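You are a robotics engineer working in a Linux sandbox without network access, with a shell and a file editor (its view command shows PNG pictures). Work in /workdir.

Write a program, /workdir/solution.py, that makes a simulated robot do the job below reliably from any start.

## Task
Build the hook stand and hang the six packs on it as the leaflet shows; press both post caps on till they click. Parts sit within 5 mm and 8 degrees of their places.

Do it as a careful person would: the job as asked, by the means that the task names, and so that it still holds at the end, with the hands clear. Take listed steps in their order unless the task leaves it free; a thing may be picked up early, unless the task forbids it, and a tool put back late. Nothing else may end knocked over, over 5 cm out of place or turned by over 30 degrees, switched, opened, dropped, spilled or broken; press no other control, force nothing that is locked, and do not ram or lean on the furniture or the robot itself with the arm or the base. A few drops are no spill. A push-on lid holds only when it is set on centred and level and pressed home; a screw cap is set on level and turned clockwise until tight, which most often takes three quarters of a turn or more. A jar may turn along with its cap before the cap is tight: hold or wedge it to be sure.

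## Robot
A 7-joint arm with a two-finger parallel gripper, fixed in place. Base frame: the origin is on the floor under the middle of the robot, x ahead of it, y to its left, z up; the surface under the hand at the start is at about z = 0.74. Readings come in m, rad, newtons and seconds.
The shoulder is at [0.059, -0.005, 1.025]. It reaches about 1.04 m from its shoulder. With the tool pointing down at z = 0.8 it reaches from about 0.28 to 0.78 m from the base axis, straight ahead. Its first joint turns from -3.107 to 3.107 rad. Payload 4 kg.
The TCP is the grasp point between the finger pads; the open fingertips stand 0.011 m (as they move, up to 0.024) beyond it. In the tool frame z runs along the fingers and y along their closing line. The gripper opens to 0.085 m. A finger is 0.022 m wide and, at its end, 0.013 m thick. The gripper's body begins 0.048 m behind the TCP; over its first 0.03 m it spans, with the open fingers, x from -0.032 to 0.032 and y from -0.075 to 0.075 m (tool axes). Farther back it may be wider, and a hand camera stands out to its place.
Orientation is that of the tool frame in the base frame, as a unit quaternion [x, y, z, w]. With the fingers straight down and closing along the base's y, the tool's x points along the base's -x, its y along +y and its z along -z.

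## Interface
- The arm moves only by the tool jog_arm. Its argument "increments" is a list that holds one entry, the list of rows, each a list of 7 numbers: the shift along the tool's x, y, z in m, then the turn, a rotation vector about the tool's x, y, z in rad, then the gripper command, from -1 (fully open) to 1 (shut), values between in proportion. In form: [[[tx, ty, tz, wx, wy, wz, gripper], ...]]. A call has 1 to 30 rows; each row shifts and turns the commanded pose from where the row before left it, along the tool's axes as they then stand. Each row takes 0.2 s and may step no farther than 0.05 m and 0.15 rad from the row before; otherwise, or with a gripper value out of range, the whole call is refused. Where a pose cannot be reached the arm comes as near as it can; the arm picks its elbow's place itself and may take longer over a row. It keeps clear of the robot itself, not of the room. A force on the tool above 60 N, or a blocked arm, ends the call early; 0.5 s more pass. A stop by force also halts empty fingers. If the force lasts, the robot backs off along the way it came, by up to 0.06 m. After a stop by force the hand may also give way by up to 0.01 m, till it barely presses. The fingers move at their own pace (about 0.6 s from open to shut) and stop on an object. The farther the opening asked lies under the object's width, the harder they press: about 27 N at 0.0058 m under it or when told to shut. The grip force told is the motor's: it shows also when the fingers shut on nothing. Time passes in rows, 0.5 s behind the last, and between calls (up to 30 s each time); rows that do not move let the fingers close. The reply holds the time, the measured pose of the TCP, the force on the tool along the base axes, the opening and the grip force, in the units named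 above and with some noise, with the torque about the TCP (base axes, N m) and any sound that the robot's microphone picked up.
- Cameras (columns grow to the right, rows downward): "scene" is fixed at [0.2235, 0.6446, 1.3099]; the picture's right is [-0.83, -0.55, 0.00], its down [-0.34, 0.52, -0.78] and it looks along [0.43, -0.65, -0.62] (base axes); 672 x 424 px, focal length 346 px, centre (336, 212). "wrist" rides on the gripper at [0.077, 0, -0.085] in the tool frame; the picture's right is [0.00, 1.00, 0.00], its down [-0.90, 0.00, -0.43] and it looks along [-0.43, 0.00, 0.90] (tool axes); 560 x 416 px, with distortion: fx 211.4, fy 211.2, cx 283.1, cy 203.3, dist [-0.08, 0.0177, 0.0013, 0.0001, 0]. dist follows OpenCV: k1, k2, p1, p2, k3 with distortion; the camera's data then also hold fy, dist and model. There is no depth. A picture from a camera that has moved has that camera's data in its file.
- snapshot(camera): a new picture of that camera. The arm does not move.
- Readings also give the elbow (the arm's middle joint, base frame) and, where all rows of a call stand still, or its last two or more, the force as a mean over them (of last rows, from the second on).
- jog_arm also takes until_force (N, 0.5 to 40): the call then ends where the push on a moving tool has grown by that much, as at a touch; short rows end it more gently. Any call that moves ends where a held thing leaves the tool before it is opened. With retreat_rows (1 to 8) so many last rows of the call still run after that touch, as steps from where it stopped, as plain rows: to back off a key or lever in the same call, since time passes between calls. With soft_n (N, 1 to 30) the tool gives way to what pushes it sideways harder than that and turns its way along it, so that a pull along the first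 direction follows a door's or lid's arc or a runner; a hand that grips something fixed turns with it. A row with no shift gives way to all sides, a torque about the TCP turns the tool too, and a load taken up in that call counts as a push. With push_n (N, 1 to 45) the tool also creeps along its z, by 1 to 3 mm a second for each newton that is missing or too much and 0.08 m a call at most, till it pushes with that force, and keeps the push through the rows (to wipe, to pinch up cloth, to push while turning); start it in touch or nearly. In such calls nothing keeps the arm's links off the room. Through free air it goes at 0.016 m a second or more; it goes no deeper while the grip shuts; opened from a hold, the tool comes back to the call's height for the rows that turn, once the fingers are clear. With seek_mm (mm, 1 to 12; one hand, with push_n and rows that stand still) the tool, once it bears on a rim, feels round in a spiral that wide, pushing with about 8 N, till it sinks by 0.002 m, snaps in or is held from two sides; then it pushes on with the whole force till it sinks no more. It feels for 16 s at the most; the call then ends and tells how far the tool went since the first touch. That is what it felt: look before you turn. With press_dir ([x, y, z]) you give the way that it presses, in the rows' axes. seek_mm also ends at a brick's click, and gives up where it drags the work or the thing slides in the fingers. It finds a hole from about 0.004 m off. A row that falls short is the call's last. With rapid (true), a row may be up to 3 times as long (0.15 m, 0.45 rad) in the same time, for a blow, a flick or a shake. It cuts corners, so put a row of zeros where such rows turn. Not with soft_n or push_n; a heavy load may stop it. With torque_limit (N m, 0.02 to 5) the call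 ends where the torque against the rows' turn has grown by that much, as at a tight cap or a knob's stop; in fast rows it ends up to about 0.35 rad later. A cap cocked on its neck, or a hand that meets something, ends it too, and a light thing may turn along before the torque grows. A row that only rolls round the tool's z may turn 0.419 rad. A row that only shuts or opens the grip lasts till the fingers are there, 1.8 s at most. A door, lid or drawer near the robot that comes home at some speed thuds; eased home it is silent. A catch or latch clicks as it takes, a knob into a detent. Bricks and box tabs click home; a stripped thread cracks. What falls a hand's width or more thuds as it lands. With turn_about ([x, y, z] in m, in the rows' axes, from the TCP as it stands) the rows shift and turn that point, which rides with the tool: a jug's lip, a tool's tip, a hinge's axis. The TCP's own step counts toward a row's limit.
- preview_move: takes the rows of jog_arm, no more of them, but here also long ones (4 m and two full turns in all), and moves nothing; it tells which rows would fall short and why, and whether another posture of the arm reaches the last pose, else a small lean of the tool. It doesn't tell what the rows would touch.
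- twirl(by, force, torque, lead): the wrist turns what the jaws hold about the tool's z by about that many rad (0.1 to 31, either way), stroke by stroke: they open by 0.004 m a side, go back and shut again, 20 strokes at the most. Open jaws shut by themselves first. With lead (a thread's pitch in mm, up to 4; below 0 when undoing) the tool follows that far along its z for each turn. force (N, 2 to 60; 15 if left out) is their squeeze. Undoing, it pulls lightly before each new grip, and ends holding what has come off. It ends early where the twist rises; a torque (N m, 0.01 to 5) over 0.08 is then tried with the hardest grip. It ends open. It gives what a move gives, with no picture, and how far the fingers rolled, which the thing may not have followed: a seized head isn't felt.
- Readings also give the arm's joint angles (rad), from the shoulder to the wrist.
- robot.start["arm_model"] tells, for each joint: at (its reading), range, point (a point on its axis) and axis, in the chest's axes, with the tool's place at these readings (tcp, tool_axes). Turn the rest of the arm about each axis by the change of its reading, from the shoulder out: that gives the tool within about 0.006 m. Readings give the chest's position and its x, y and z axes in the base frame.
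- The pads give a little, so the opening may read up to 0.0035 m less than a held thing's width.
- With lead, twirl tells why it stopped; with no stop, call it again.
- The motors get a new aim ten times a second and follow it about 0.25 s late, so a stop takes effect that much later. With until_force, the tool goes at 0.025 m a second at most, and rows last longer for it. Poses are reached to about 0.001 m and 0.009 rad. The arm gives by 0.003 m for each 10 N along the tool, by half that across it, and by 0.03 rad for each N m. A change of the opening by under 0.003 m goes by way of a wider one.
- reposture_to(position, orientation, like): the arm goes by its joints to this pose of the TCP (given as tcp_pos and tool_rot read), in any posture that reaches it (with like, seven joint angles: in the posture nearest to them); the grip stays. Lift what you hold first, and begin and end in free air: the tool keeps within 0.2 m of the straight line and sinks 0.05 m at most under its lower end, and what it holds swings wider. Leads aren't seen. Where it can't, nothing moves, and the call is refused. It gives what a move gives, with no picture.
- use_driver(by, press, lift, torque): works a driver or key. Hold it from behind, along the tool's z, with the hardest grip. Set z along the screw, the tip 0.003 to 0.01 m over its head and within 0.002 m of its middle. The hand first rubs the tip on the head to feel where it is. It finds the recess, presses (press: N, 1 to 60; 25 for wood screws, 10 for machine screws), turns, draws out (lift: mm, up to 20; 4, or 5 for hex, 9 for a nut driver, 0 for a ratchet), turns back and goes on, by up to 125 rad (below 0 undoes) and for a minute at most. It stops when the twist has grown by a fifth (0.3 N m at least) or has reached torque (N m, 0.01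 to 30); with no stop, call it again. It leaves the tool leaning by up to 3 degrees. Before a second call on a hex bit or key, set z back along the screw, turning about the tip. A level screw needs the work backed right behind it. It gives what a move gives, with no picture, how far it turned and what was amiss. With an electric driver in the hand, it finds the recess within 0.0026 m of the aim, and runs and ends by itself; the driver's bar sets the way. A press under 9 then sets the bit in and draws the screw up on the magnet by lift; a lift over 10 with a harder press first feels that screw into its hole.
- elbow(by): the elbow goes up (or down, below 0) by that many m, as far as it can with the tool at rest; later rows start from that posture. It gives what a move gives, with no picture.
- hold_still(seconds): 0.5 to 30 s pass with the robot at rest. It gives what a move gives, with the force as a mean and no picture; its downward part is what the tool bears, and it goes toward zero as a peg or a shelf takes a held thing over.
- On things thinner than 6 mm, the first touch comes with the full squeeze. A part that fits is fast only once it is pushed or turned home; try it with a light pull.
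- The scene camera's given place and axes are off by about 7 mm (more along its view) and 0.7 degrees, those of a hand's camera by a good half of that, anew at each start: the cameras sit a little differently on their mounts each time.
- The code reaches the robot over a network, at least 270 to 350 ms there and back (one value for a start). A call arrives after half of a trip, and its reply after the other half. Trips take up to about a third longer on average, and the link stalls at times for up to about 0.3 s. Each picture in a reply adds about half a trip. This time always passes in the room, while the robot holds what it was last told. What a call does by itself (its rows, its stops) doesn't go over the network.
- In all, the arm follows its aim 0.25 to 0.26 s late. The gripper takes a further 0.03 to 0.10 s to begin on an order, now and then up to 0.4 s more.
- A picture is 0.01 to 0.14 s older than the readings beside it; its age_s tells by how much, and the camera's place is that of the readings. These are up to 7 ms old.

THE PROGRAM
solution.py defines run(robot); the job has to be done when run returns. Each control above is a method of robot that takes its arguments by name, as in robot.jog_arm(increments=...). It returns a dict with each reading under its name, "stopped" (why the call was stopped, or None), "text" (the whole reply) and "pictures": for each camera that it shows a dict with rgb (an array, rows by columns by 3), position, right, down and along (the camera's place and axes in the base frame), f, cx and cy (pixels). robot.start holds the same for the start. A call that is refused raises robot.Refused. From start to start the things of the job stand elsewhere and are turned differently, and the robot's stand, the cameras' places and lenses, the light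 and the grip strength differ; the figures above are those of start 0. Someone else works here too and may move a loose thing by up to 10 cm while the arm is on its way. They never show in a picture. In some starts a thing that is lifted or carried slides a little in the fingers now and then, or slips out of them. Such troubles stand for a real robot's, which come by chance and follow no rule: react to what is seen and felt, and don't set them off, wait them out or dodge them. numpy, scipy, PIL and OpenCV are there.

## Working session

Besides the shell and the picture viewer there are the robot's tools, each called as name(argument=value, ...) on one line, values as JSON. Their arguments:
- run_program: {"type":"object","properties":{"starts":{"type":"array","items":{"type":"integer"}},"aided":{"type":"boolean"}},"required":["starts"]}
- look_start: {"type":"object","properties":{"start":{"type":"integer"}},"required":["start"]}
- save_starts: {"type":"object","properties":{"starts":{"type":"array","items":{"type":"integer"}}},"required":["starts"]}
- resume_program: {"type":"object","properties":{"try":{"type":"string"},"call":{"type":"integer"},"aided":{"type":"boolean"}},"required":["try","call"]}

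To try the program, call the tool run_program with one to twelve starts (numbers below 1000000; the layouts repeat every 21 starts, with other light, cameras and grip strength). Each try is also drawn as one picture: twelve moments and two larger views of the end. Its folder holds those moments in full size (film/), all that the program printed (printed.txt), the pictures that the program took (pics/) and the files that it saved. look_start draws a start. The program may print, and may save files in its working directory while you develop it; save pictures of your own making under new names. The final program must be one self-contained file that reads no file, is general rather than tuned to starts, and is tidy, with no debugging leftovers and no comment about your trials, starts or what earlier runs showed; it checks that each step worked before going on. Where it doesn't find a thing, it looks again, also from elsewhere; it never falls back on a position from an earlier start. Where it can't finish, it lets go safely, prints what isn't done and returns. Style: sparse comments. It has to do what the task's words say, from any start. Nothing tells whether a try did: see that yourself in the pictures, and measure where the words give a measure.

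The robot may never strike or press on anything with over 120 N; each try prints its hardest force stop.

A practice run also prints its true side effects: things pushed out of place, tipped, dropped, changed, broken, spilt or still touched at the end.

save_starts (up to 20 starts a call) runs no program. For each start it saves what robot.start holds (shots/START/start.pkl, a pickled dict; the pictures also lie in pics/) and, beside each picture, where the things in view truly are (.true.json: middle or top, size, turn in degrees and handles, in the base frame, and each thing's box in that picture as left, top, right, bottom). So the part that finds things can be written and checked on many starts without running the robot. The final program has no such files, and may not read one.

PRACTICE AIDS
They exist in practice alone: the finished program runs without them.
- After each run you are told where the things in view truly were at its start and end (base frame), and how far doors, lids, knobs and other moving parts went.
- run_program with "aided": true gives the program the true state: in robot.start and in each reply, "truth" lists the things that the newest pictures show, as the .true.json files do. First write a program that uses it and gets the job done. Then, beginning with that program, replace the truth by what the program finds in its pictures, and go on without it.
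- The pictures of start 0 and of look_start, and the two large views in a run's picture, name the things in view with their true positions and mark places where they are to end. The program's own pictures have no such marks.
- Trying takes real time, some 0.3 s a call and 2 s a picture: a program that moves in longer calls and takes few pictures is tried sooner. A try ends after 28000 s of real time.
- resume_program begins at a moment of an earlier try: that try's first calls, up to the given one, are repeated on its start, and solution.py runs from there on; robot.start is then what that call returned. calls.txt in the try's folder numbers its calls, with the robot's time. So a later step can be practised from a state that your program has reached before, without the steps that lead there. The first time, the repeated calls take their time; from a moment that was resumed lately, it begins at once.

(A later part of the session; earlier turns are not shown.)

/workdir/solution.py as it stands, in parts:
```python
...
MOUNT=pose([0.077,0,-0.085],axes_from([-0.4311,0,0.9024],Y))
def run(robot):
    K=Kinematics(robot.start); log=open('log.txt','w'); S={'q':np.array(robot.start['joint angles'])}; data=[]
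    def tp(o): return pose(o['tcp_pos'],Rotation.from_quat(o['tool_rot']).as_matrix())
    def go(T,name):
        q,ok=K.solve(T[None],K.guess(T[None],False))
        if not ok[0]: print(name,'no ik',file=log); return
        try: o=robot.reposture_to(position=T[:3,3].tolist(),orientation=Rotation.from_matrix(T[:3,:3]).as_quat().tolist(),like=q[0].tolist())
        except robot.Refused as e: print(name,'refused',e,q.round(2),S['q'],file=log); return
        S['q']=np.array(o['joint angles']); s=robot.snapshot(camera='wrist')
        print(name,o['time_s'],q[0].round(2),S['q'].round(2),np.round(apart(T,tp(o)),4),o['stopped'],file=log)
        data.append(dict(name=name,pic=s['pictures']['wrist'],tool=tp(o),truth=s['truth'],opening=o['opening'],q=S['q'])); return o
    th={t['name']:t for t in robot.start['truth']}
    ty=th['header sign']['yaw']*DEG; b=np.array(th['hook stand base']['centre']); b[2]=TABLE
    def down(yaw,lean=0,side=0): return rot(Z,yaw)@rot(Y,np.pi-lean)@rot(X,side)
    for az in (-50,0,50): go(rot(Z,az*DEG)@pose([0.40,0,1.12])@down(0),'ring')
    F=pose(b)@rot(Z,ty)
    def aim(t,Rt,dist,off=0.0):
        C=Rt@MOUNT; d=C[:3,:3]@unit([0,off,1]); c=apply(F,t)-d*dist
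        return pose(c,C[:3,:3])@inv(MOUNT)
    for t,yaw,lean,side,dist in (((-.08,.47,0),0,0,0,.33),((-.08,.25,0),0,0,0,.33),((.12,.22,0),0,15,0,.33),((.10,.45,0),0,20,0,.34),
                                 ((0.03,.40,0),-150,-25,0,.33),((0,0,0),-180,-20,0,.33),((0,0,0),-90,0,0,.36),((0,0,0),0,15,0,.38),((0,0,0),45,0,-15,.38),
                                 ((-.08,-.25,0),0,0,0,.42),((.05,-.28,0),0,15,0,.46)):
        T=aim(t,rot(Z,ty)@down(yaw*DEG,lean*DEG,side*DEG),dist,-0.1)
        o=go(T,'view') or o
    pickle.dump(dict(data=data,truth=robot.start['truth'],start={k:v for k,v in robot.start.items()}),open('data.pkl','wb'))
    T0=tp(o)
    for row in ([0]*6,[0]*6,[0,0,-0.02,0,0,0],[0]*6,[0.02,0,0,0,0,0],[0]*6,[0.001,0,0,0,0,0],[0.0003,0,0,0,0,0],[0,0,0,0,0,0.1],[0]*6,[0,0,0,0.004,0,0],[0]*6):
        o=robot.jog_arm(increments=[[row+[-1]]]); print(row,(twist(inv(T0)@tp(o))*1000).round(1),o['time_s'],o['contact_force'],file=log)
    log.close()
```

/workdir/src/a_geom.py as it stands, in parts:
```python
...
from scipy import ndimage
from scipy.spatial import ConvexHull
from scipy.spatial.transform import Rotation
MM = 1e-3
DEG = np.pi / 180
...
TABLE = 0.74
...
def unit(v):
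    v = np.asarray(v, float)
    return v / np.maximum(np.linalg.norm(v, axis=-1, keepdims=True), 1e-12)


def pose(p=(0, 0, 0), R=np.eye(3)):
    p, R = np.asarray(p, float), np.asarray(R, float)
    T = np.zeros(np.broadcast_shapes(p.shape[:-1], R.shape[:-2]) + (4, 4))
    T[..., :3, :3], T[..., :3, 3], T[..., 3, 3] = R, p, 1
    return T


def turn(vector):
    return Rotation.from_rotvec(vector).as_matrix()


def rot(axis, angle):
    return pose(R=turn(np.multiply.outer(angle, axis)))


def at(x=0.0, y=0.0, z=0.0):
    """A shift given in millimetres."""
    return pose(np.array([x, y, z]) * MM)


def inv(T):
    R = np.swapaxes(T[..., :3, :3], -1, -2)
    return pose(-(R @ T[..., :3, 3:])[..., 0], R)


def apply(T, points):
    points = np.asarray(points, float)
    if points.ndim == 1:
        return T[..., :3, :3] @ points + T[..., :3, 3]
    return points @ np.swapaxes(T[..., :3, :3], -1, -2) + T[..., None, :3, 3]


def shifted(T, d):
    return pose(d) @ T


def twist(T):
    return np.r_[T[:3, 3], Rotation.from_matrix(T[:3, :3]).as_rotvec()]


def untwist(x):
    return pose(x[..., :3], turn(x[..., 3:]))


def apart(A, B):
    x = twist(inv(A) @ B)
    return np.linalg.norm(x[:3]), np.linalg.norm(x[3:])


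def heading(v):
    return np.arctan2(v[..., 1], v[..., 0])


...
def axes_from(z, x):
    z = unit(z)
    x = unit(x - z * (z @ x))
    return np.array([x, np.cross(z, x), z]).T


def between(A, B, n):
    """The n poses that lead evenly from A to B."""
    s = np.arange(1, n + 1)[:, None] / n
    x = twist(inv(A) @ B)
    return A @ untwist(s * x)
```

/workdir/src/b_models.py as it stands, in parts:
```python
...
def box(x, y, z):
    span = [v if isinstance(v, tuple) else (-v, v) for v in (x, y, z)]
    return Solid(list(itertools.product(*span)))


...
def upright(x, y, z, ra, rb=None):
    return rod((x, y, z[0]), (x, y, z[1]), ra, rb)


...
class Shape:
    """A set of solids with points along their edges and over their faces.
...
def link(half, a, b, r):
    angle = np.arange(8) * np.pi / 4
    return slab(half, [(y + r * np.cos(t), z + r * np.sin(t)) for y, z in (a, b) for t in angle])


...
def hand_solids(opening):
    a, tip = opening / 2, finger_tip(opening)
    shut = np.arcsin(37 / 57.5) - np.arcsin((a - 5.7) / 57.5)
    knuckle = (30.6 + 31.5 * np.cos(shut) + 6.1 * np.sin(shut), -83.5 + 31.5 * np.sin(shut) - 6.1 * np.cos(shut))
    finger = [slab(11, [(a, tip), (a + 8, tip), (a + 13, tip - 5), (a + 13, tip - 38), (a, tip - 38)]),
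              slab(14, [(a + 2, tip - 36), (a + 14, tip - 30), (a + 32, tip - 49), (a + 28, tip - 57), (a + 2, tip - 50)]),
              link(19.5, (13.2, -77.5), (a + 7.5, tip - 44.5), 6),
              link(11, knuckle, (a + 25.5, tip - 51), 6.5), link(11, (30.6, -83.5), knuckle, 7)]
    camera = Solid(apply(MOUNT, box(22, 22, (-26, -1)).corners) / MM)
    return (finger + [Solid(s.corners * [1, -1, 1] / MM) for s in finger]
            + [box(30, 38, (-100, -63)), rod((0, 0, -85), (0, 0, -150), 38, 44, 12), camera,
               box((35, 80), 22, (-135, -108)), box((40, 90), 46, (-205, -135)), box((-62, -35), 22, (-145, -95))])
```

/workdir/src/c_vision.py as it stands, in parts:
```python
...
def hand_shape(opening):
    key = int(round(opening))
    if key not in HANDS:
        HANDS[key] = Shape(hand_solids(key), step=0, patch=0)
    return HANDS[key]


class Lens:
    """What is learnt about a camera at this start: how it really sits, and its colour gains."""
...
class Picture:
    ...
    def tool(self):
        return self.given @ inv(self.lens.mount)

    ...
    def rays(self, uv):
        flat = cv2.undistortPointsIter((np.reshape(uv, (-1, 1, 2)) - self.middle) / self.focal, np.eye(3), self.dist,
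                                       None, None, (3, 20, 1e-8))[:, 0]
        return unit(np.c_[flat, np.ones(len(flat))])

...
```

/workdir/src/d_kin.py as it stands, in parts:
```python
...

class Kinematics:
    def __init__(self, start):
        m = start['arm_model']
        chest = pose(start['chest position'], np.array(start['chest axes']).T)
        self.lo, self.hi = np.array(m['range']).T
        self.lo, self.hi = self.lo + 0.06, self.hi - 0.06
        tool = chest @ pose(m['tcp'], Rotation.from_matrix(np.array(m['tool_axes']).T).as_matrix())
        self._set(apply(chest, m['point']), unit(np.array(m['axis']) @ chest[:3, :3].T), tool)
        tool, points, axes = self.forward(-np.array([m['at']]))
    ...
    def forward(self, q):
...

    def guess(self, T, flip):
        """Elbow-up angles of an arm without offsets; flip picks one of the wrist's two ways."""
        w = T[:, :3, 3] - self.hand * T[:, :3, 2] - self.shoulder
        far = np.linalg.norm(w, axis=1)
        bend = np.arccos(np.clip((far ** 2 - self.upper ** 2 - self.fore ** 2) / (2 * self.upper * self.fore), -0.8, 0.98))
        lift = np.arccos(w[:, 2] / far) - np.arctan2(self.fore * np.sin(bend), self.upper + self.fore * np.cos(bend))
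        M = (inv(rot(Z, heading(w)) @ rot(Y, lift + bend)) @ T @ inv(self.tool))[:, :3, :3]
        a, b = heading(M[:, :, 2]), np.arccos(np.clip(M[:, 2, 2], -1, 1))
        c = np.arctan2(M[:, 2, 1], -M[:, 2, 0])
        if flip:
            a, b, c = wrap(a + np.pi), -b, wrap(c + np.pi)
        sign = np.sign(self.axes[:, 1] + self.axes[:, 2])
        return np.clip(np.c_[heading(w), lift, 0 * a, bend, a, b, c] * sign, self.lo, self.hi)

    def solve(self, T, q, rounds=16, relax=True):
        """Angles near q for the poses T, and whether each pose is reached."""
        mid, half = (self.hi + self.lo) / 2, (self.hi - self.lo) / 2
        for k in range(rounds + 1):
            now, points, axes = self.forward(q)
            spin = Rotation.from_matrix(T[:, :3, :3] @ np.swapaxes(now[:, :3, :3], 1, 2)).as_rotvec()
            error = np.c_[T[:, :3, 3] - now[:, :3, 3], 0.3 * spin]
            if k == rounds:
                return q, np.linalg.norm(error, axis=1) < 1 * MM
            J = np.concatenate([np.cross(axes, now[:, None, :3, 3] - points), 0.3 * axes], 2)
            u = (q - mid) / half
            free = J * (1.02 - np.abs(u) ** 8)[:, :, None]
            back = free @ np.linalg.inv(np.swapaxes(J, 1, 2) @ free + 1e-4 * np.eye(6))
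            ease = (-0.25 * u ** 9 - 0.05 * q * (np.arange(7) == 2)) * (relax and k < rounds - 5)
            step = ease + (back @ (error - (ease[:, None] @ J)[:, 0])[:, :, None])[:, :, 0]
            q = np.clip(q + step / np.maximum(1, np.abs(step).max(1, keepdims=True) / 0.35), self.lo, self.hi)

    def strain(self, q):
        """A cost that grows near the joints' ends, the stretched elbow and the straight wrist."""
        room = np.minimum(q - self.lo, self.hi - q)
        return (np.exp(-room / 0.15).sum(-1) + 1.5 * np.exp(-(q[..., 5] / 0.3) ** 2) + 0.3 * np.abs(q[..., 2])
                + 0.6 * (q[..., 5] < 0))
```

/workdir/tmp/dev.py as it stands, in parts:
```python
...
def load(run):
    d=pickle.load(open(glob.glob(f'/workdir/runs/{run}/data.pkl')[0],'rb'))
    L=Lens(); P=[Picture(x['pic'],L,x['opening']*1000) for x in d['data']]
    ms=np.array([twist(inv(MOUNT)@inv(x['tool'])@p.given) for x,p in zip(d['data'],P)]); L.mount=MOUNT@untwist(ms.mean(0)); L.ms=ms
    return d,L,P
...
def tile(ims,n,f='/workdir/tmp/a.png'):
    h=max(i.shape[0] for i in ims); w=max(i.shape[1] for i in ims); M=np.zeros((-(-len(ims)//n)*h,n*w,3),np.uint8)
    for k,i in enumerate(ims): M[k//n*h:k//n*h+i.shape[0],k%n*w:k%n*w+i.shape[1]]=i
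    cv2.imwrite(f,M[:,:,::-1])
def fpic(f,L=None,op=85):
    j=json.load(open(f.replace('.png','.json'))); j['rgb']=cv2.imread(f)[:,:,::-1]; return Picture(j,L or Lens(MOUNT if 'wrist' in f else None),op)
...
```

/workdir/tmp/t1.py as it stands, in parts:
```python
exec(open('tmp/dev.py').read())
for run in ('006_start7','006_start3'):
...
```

View /workdir/tmp/a.png

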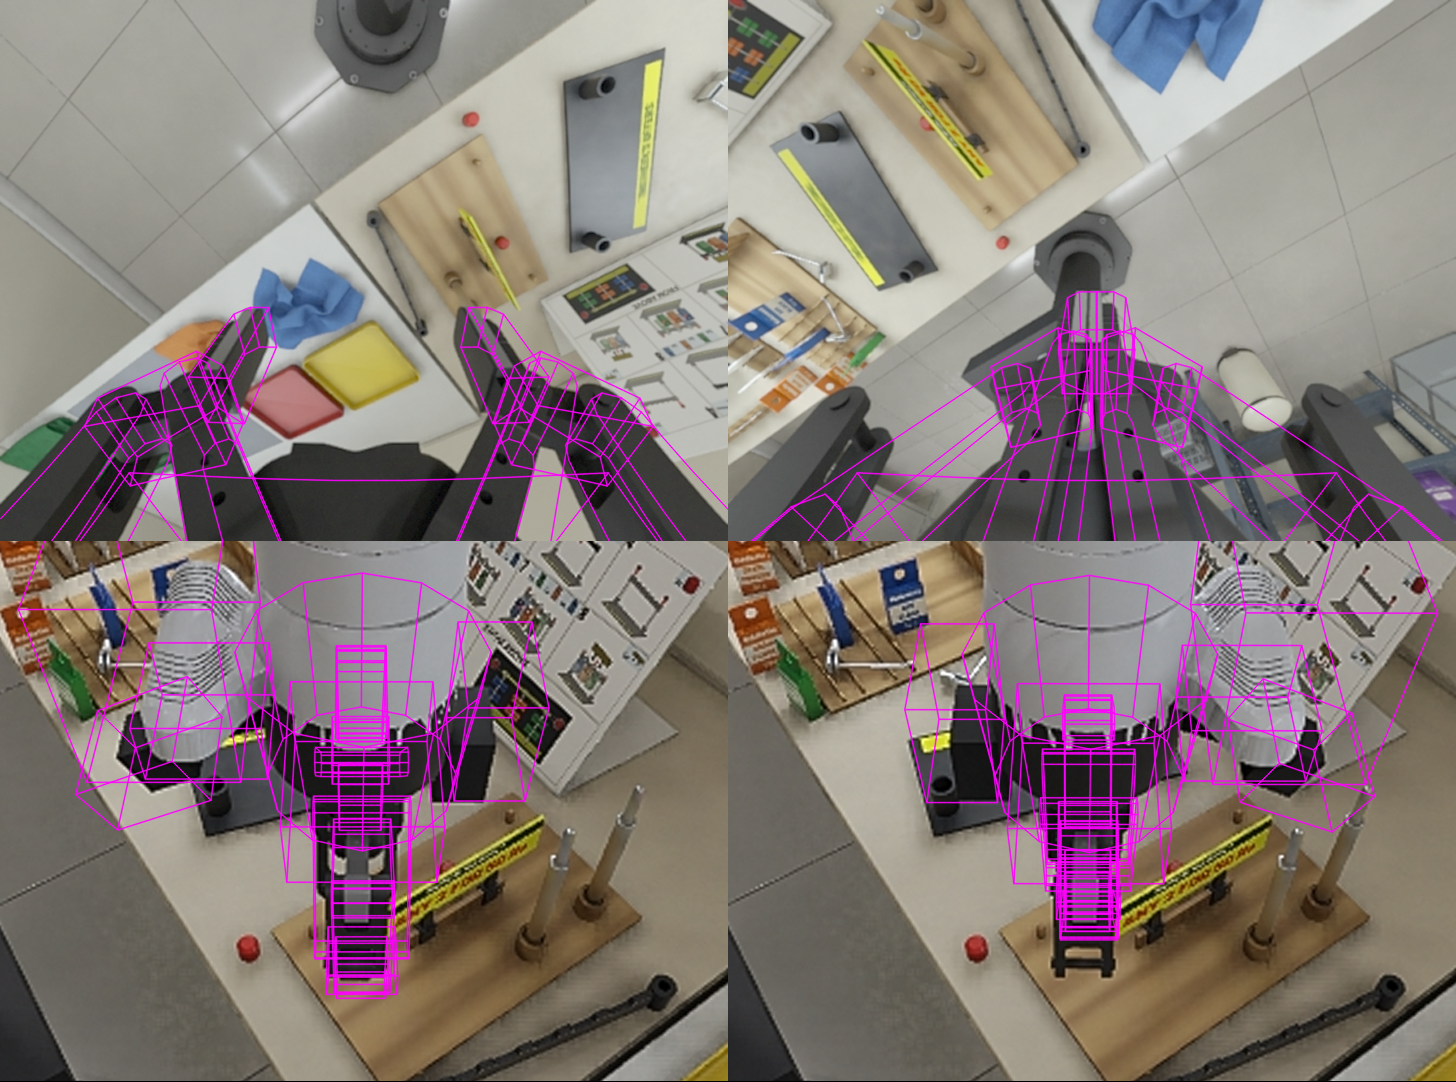

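```bash
cd /workdir; python3 - <<'E'
exec(open('tmp/dev.py').read())
def tri(obs):
    A=np.zeros((3,3));b=np.zeros(3)
    for p,uv in obs:
        d=p.T[:3,:3]@p.rays(np.array(uv,float))[0]; M=np.eye(3)-np.outer(d,d); A+=M; b+=M@p.T[:3,3]
    return np.linalg.solve(A,b)
s=fpic('runs/005_start14/pics/013_scene.png'); w=fpic('runs/005_start14/pics/014_wrist.png')
for u in (92,(1323-728)/1.3):
    print(apply(inv(w.tool),tri([(w,(u,308)),(s,((1110-728+450)/2.4,(970-541+240)/2.4))]))*1000)
d=w.rays(np.array([92.,308]))[0]; d=MOUNT[:3,:3]@d; print((MOUNT[:3,3]+d*(0.0135-0.077)/d[0])*1000)
for st,uv in ((0,(632,383)),(4,(428,288)),(3,(157,205)),(19,(600,340)),(10,(105,268)),(9,(205,197))):
    p=fpic(f'shots/{st}/pics/000_scene.png'); d=p.T[:3,:3]@p.rays(np.array(uv,float))[0]; print(st,p.T[:3,3],p.T[:3,3]+d*(0.745-p.T[2,3])/d[2])
E
python3 - <<'E'
import re
s=open('/workdir/src/d_kin.py').read()
a=s.index("    def guess("); b=s.index("    def solve(")
s=s[:a]+'''    def guesses(self, T):
        """Angles of an arm without offsets, for several swings of the elbow and both ways of the wrist."""
        w = T[:, :3, 3] - self.hand * T[:, :3, 2] - self.shoulder
        far = np.linalg.norm(w, axis=1)
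        bend = np.arccos(np.clip((far ** 2 - self.upper ** 2 - self.fore ** 2) / (2 * self.upper * self.fore), -0.9, 0.99))
        lift = np.arccos(w[:, 2] / far) - np.arctan2(self.fore * np.sin(bend), self.upper + self.fore * np.cos(bend))
        found = []
        for swing in (0, 0.25, -0.25, 0.5, -0.5, 0.9, -0.9):
            upper = turn(unit(w) * swing) @ (rot(Z, heading(w)) @ rot(Y, lift))[:, :3, :3]
            wrist = np.swapaxes(upper @ rot(Y, bend)[:, :3, :3], 1, 2) @ T[:, :3, :3] @ self.tool[:3, :3].T
            shoulder = euler(upper, np.where(np.cos(heading(upper[:, :, 2]) - heading(w)) < -0.5, -1, 1))
            found += [np.c_[shoulder, bend, euler(wrist, way)] for way in (1, -1)]
        return np.stack(found, 1) * np.sign(self.axes[:, 1] + self.axes[:, 2]), far < self.upper + self.fore

    def postures(self, T, near, tries=3):
        """The best few sets of angles for each pose, with their costs; inf where a pose is not reached."""
        q, within = self.guesses(T)
        beyond = np.maximum(np.maximum(self.lo - q, q - self.hi), 0).sum(-1)
        q = np.clip(q, self.lo, self.hi)
        order = np.argsort(self.cost(q, near) + 20 * beyond, axis=1)[:, :tries]
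        q = np.take_along_axis(q, order[:, :, None], 1)
        use = within[:, None] & (np.take_along_axis(beyond, order, 1) < 0.2)
        cost = np.full(use.shape, np.inf)
        if use.any():
            q[use], reached = self.solve(T[np.nonzero(use)[0]], q[use], 5, relax=False)
            cost[use] = np.where(reached, self.cost(q[use], near), np.inf)
        return q, cost

    def cost(self, q, near):
        return self.strain(q) + 0.15 * np.abs(q - near).max(-1)

'''+s[b:]
s=s.replace('''class Kinematics:''','''def euler(R, way):
    """Turns about z, y and z that make up R; way is the sign of the middle one."""
    return np.c_[heading(R[:, :, 2] * np.reshape(way, (-1, 1))), way * np.arccos(np.clip(R[:, 2, 2], -1, 1)),
                 np.arctan2(R[:, 2, 1] * way, -R[:, 2, 0] * way)]


class Kinematics:''')
open('/workdir/src/d_kin.py','w').write(s)
E
cat > src/e_world.py <<'E'

# ---------------------------------------------------------------- keeping clear

class Cloud:
    """Points over a moving body, in small bunches so that far ones are ruled out at once."""

    def __init__(self, points, size=32):
        bunches = [points]
        while len(bunches[0]) > size:
            order = [b[np.argsort(b[:, np.ptp(b, axis=0).argmax()])] for b in bunches]
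            bunches = [half for b in order for half in np.array_split(b, 2)]
        self.points = np.array([b[np.arange(len(bunches[0])) % len(b)] for b in bunches])
        self.centres = self.points.mean(1)
        self.radii = np.linalg.norm(self.points - self.centres[:, None], axis=2).max(1)


CLOUDS = {}


def hand_cloud(opening):
    key = int(round(opening))
    if key not in CLOUDS:
        solids = hand_shape(key).solids
        pads, rest = Shape([solids[0], solids[5]], step=3.5, patch=4.5), Shape(solids[1:5] + solids[6:], step=0, patch=7)
        CLOUDS[key] = Cloud(np.r_[pads.edge, pads.skin, rest.skin, rest.corners])
    return CLOUDS[key]


def shape_cloud(shape):
    if shape not in CLOUDS:
        dense = Shape(shape.solids, step=0, patch=5)
        CLOUDS[shape] = Cloud(np.r_[dense.skin, dense.corners])
    return CLOUDS[shape]


def gap(cloud, poses, things, enough=20 * MM):
    """How far the cloud stays from the things (shape, pose) at each of its poses, up to enough."""
    least = np.full(len(poses), enough)
    centres = apply(poses, cloud.centres)
    for shape, T in things:
        near = np.linalg.norm(centres - apply(T, shape.centre), axis=2) - cloud.radii - shape.radius < enough
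        i, k = np.nonzero(near)
        if len(i):
            back = inv(T)
            close = shape.depth(apply(back, centres[i, k])).min(1) - cloud.radii[k] < least[i]
            i, k = i[close], k[close]
            for s in range(0, len(i), 400):
                local = apply(back @ poses[i[s:s + 400]], cloud.points[k[s:s + 400]])
                np.minimum.at(least, i[s:s + 400], shape.depth(local.reshape(-1, 3)).reshape(len(local), -1).min(1))
    return least


def arm_gap(joints, things):
    """How far the arm's links stay from the things; joints holds points on its axes."""
    s = np.linspace(0, 1, 7)[:, None]
    points = np.concatenate([joints[:, None, a] * (1 - s) + joints[:, None, b] * s for a, b in ((2, 3), (3, 5), (5, 6))], 1)
    least = np.full(len(points), np.inf)
    for shape, T in things:
        if (np.linalg.norm(points - apply(T, shape.centre), axis=2) < shape.radius + 0.08).any():
            depth = shape.depth(apply(inv(T), points.reshape(-1, 3))).reshape(len(points), -1)
            least = np.minimum(least, depth.min(1) - 0.05)
    return least

E
cat > src/f_arm.py <<'E'

# ---------------------------------------------------------------- the arm

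class Trouble(Exception):
    """A step did not go as planned."""


class Dropped(Trouble):
    """What the fingers held has left them."""


COLUMN = [(Shape([upright(60, 0, (740, 1080), 55), box((-130, 140), 130, (680, 745))], step=0, patch=0), np.eye(4))]


class Arm:
    def __init__(self, robot, obstacles):
        self.robot, self.obstacles = robot, obstacles
        self.kin = Kinematics(robot.start)
        self.lens = Lens(MOUNT)
        self.command, self.load = -1.0, None
        self.note(robot.start)

    def note(self, reply):
        self.reply, self.stopped = reply, reply['stopped']
        self.T = pose(reply['tcp_pos'], Rotation.from_quat(reply['tool_rot']).as_matrix())
        self.q = np.array(reply['joint angles'])
        self.opening = reply['opening'] / MM
        self.force = np.array(reply['contact_force'])
        return reply

    def jog(self, rows, **options):
        rows = [[float(v) for v in row] + [self.command] for row in rows]
        return self.note(self.robot.jog_arm(increments=[rows], **options))

    def follow(self, poses, **options):
        """Runs through the poses, one a row; says whether it got to the end."""
        rows = [twist(inv(a) @ b) for a, b in zip([self.T, *poses], poses)]
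        for k in range(0, len(rows), 30):
            self.jog(rows[k:k + 30], **options)
            if self.stopped:
                return False
        return True

    def line(self, *goals, step=0.025, **options):
        poses = [self.T]
        for goal in goals:
            far, angle = apart(poses[-1], goal)
            poses += list(between(poses[-1], goal, int(max(far / step, angle / 0.1)) + 1))
        return self.follow(poses[1:], **options)

    def settle(self, goal, points=((0, 0, 0),), within=0.5 * MM):
        """Trims the pose till the given points of the tool are where the goal puts them."""
        for _ in range(3):
            if np.linalg.norm(apply(self.T, points) - apply(goal, points), axis=1).max() < within:
                break
            self.jog([twist(inv(self.T) @ between(self.T, goal, 1)[0]), np.zeros(6)])

    def fingers(self, opening):
        self.command = float(np.clip(1 - opening / 42.5, -1, 1))
        self.jog(np.zeros((1, 6)))

    def look(self):
        self.note(self.robot.hold_still(seconds=0.5))
        return Picture(self.robot.snapshot(camera='wrist')['pictures']['wrist'], self.lens, self.opening)

    def room(self, q, opening=None, load=None, enough=20 * MM):
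        """The least gap between the room and the arm, the hand and its load, for each set of angles."""
        things = self.obstacles()
        T, joints, _ = self.kin.forward(q)
        least = np.minimum(arm_gap(joints, things),
                           gap(hand_cloud(self.opening if opening is None else opening), T, things + COLUMN, enough))
        if load is not None:
            least = np.minimum(least, gap(shape_cloud(load[0]), T @ load[1], things + COLUMN, enough))
        return least

    def sweep(self, a, b):
        return a + np.linspace(0, 1, int(np.abs(b - a) @ [45, 45, 25, 35, 15, 20, 8]) + 3)[:, None] * (b - a)

    def free(self, a, b, margin):
        q = self.sweep(a, b)
        least = self.room(q, load=self.load, enough=margin)
        p = self.kin.forward(q)[0][:, :3, 3]
        need = np.minimum.reduce([np.full(len(q), margin)] + [
            least[k] - 1 * MM + 0.25 * np.linalg.norm(p - p[k], axis=1) for k in (0, -1)])
        return bool((least >= need - 1e-9).all())

    def route(self, goal):
        """A chain of postures to goal whose straight joins are free, or None."""
        nodes = [self.q, goal]
        for q in (self.q, goal):
            T = self.kin.forward(q[None])[0][0]
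            inward = -unit(T[:3, 3] * [1, 1, 0]) * max(np.hypot(*T[:2, 3]) - 0.42, 0)
            lifts = np.array([shifted(T, Z * up + inward * share) for up, share in
                              ((0.05, 0), (0.12, 0), (0.08, 0.3), (0.16, 0.5), (0.22, 0.9))])
            near, reached = self.kin.solve(lifts, np.tile(q, (len(lifts), 1)), 10, relax=False)
            nodes += list(near[reached & (np.abs(near - q).max(1) < 1.3)])
            nodes.append(np.array([heading(T[:3, 3]), 0.1, 0, 1.55, 0, 1.15, q[6]]))
        fit_for_use = self.room(np.array(nodes), load=self.load) > 12 * MM
        nodes = np.array([q for k, q in enumerate(nodes) if k < 2 or fit_for_use[k]])
        length = np.abs(nodes[:, None] - nodes) @ [1, 1, 0.5, 1, 0.3, 0.4, 0.1] + 0.7
        for margin in (25 * MM, 10 * MM):
            cost, checked = length.copy(), set()
            while True:
                far, before = csgraph.dijkstra(cost, indices=1, return_predecessors=True)
                if not np.isfinite(far[0]):
                    break
                chain = [0]
                while chain[-1] != 1:
                    chain.append(before[chain[-1]])
                for a, b in zip(chain, chain[1:]):
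                    if (a, b) not in checked and not self.free(nodes[a], nodes[b], margin):
                        cost[a, b] = cost[b, a] = np.inf
                        break
                    checked.add((a, b))
                else:
                    return nodes[chain[1:]]
        return None

    def swing(self, goal, depth=0):
        """Goes by the joints, in as many stretches as the controller needs to take it straight."""
        T = self.kin.forward(self.sweep(self.q, goal))[0]
        p, middle = T[:, :3, 3], (self.q + goal) / 2
        chord = unit(p[-1] - p[0])
        off = np.linalg.norm(p - p[0] - np.outer(np.clip((p - p[0]) @ chord, 0, np.linalg.norm(p[-1] - p[0])), chord), axis=1)
        if depth > 2 or off.max() < 0.15 and p[:, 2].min() > p[[0, -1], 2].min() - 0.035:
            try:
                self.note(self.robot.reposture_to(position=p[-1].tolist(), like=goal.tolist(),
                                                  orientation=Rotation.from_matrix(T[-1, :3, :3]).as_quat().tolist()))
            except self.robot.Refused:
                if depth > 1:
                    raise Trouble('the arm found no way') from None
            else:
                if self.stopped:
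                    raise Trouble('the arm was stopped on its way')
                return
        self.swing(middle, depth + 1)
        self.swing(goal, depth + 1)

    def travel(self, goal):
        chain = self.route(goal)
        if chain is None:
            raise Trouble('no free way for the arm')
        for q in chain:
            self.swing(q)

    def choose(self, poses, costs, margin=15 * MM, opening=None):
        """The cheapest of the poses that is reached with room to spare, and its angles."""
        q, cost = self.kin.postures(poses, self.q)
        cost = cost + np.asarray(costs)[:, None]
        order = [k for k in np.argsort(cost, axis=None) if np.isfinite(cost.flat[k])]
        for s in range(0, len(order), 12):
            some = q.reshape(-1, 7)[order[s:s + 12]]
            good = np.nonzero(self.room(some, opening, self.load, margin) >= margin)[0]
            if len(good):
                return order[s + good[0]] // q.shape[1], some[good[0]]
        return None, None

    def view(self, target, distance, side=None, slant=0.0, roll=None, floor=0.0):
        """Takes a picture of target from about that far, slanted from straight above towards the heading side."""
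        inward = heading(-target)
        side = inward if side is None else side
        wish = Z * np.cos(slant) + np.sin(slant) * np.array([np.cos(side), np.sin(side), 0])
        poses, costs = [], []
        for lean, spin, scale in itertools.product((0, 0.25, 0.5, 0.75), np.arange(-3, 5) * np.pi / 4, (1, 1.25)):
            way = unit(wish + np.tan(lean) * np.array([np.cos(inward), np.sin(inward), 0]))
            yaw = (inward if roll is None else roll) + spin
            camera = pose(target + way * distance * scale, axes_from(-way, np.array([-np.sin(yaw), np.cos(yaw), 0])))
            poses.append(camera @ rot(X, -0.08) @ inv(MOUNT))
            costs.append(2.5 * lean + (0.2 if roll is None else 1.0) * abs(spin) + 3 * (scale - 1)
                         + 100 * (poses[-1][2, 3] < floor))
        k, q = self.choose(np.array(poses), costs, 22 * MM)
        if k is None:
            raise Trouble('no place to look from')
        self.travel(q)
        return self.look()

E
sed -i 's/^from scipy.spatial import ConvexHull/from scipy.sparse import csgraph\nfrom scipy.spatial import ConvexHull/' src/a_geom.py
cat > tmp/survey.py <<'E'
import pickle,time
def run(robot):
    log=open('log.txt','w'); data=[]
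    th={t['name']:t for t in robot.start['truth']}
    ty=round(th['header sign']['yaw']/45)*45*DEG; b=np.array(th['hook stand base']['centre']); b[2]=TABLE
    F=pose(b)@rot(Z,ty)
    ob=[(Shape([box(1500,1500,(600,842)),],step=0,patch=0),np.eye(4)),(Shape([box((210,500),(-260,260),(0,290)),box(200,(-480,-250),(0,205)),box((0,500),(680,1200),(0,400))],step=0,patch=0),F)]
    a=Arm(robot,lambda:ob)
    def keep(p,name):
        data.append(dict(name=name,pic=dict(rgb=p.raw,position=p.given[:3,3],right=p.given[:3,0],along=p.given[:3,2],f=p.focal[0],fy=p.focal[1],cx=p.middle[0],cy=p.middle[1],dist=p.dist),tool=a.T,truth=a.reply['truth'],opening=a.opening/1000,q=a.q))
        print(name,a.reply['time_s'],round(time.process_time(),1),a.q.round(2),a.T[:3,3].round(3),(twist(inv(a.T)@p.tool)*1000).round(1),file=log,flush=True)
    a.line(shifted(a.T,Z*max(1.1-a.T[2,3],0.001)))
    for az in (-55,0,55): keep(a.view(apply(rot(Z,az*DEG),[0.5,0,TABLE]),0.5),'ring')
    for t,dist,kw in (((.13,.45),.29,{}),((-.10,.47),.29,{}),((-.12,.22),.29,{}),((.10,.22),.29,{}),
                      ((0,0.07),.22,dict(roll=ty+np.pi/2)),((0,0),.36,dict(side=ty+np.pi,slant=.5)),((0,0),.33,dict(roll=ty+.3,side=ty+np.pi,slant=.45)),((0,-0.03),.22,dict(roll=ty-np.pi/2,side=ty+np.pi/2,slant=.3)),
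                      ((-.12,-.25),.36,{}),((.10,-.30),.38,{})):
        try: keep(a.view(apply(F,[*t,0]),dist,**kw),'view')
        except Trouble as e: print(t,e,file=log)
    pickle.dump(dict(data=data,truth=robot.start['truth'],start=dict(robot.start)),open('data.pkl','wb'))
    sc=robot.start['pictures']['scene']['position']
    c=np.array([0.55,0,1.2]); C=pose(c,axes_from(np.array([-0.1,np.sign(sc[1])*0.35,1.3])-c,Y*1.0))
    k,q=a.choose(np.array([pose([0.45,0,1.3],axes_from([0,np.sign(sc[1]),0.1],[x,0,z])) for x,z in((1,0),(0,1),(0,-1))]),[0,0,0])
    if k is not None: a.travel(q); a.look()
E
cat src/*.py tmp/survey.py > solution.py
cat > tmp/fake.py <<'E'
exec(open('tmp/dev.py').read())
class Fake:
    class Refused(Exception): pass
    def __init__(s,n):
        s.start=pickle.load(open(f'shots/{n}/start.pkl','rb')); s.start['truth']=json.load(open(f'shots/{n}/pics/000_scene.true.json'))['things']
        s.k=Kinematics(s.start); s.q=np.array(s.start['joint angles']); s.n=0
    def rep(s):
        T=s.k.forward(s.q[None])[0][0]; s.T=T; s.n+=1
        return dict(s.start,tcp_pos=T[:3,3],tool_rot=Rotation.from_matrix(T[:3,:3]).as_quat(),time_s=s.n,**{'joint angles':s.q})
    def jog_arm(s,increments,**k):
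        s.rep(); T=s.T
        for r in increments[0]: T=T@untwist(np.array(r[:6])); s.q=s.k.solve(T[None],s.q[None],8,False)[0][0]
        return s.rep()
    def reposture_to(s,position,orientation,like): s.q=np.array(like); return s.rep()
    def hold_still(s,seconds): return s.rep()
    def snapshot(s,camera):
        C=s.T@MOUNT; return dict(pictures=dict(wrist=dict(s.start['pictures']['wrist'],position=C[:3,3],right=C[:3,0],along=C[:3,2])))
E
python3 - <<'E'
exec(open('tmp/fake.py').read()); exec(open('tmp/survey.py').read())
for n in (3,7,15):
    run(Fake(n)); 
print(open('log.txt').read())
E
```

```text
[ 35.402  22.124 -52.794]
[ 10.014  63.658 -36.072]
[ 13.5   -67.812 -38.06 ]
0 [0.224 0.645 1.31 ] [-0.028  0.159  0.745]
4 [0.052 0.644 1.31 ] [-0.04   0.206  0.745]
3 [0.4   0.5   1.467] [-0.062  0.172  0.745]
19 [0.054 0.646 1.309] [-0.125  0.102  0.745]
10 [ 0.054 -0.647  1.469] [-0.039  0.178  0.745]
9 [ 0.221 -0.645  1.469] [-0.057  0.147  0.745]
ring 4 6.1 [-1.12  0.01  0.    1.64 -0.06  1.14  0.18] [ 0.263 -0.376  1.133] [ 0.  0. -0. -0. -0. -0.]
ring 6 6.3 [-0.   -0.06  0.    1.7  -0.    1.13  0.01] [0.458 0.    1.133] [ 0.  0. -0. -0. -0. -0.]
ring 8 6.4 [ 1.11  0.01  0.    1.64  0.06  1.13 -0.17] [0.263 0.376 1.133] [ 0.  0. -0. -0. -0. -0.]
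view 10 6.5 [ 0.76  1.05 -0.    0.75  0.05  0.72 -0.08] [0.68  0.581 0.907] [ 0.  0. -0. -0. -0. -0.]
view 12 6.6 [ 0.98  0.94 -0.    0.83  0.03  1.01 -0.08] [0.489 0.624 0.923] [ 0.  0. -0. -0. -0. -0.]
view 14 6.8 [ 0.77  0.47 -0.    1.74  0.06  0.57 -0.12] [0.463 0.381 0.923] [ 0.  0. -0. -0. -0. -0.]
view 16 6.9 [ 0.56  0.86 -0.    1.    0.02  0.92 -0.05] [0.679 0.386 0.923] [ 0.  0. -0. -0. -0. -0.]
view 18 7.0 [ 0.63  1.1   0.    0.52  0.3   1.73 -2.19] [0.615 0.299 0.908] [ 0.  0. -0. -0. -0. -0.]
view 20 7.1 [ 0.96  0.35  0.    2.25  1.44  0.76 -2.67] [0.461 0.205 0.944] [ 0.  0. -0. -0. -0. -0.]
view 23 7.3 [ 1.08  0.82  1.25  1.41 -0.7   1.34 -2.75] [0.554 0.198 0.958] [ 0.  0. -0. -0. -0. -0.]
view 25 7.5 [ 0.26  0.73  0.    1.21 -0.07  1.18  1.34] [0.615 0.167 0.913] [ 0.  0. -0. -0. -0. -0.]
view 27 7.7 [-0.16  0.04  0.    2.07 -0.02  0.66  0.04] [ 0.454 -0.058  0.993] [ 0.  0. -0. -0. -0. -0.]
view 29 7.8 [-0.18  0.52 -0.    1.33 -0.01  0.93  0.03] [ 0.674 -0.107  1.013] [ 0.  0. -0. -0. -0. -0.]
```

```bash
cd /workdir; python3 - <<'E'
s=open('src/b_models.py').read()
s=s.replace('''    shut = np.arcsin(37 / 57.5) - np.arcsin((a - 5.7) / 57.5)
    knuckle = (30.6 + 31.5 * np.cos(shut) + 6.1 * np.sin(shut), -83.5 + 31.5 * np.sin(shut) - 6.1 * np.cos(shut))
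''','')
s=s.replace("link(11, knuckle, (a + 25.5, tip - 51), 6.5), link(11, (30.6, -83.5), knuckle, 7)]","link(14, (62, -89.5), (68, -39), 6.5), link(11, (30.6, -83.5), (62, -89.5), 7)]")
s=s.replace("box(30, 38, (-100, -63))","box(30, 38, (-100, -56))").replace("box(22, 22, (-26, -1))","box(18, 22, (-28, -1))").replace("box((40, 90), 46, (-205, -135)), box((-62, -35), 22, (-145, -95))","box((40, 82), 46, (-190, -135)), box((-58, -35), 20, (-135, -95))")
open('src/b_models.py','w').write(s)
s=open('src/f_arm.py').read()
s=s.replace("COLUMN = [(Shape([upright(60, 0, (740, 1080), 55), box((-130, 140), 130, (680, 745))], step=0, patch=0), np.eye(4))]",
"COLUMN = [(Shape([solid], step=0, patch=0), np.eye(4)) for solid in\n          (upright(60, 0, (740, 1080), 55), box((-130, 140), 130, (680, 745)), upright(-55, 165, (740, 1700), 60))]")
open('src/f_arm.py','w').write(s)
E
cat src/*.py tmp/survey.py > solution.py
```

```text
(no output)
```

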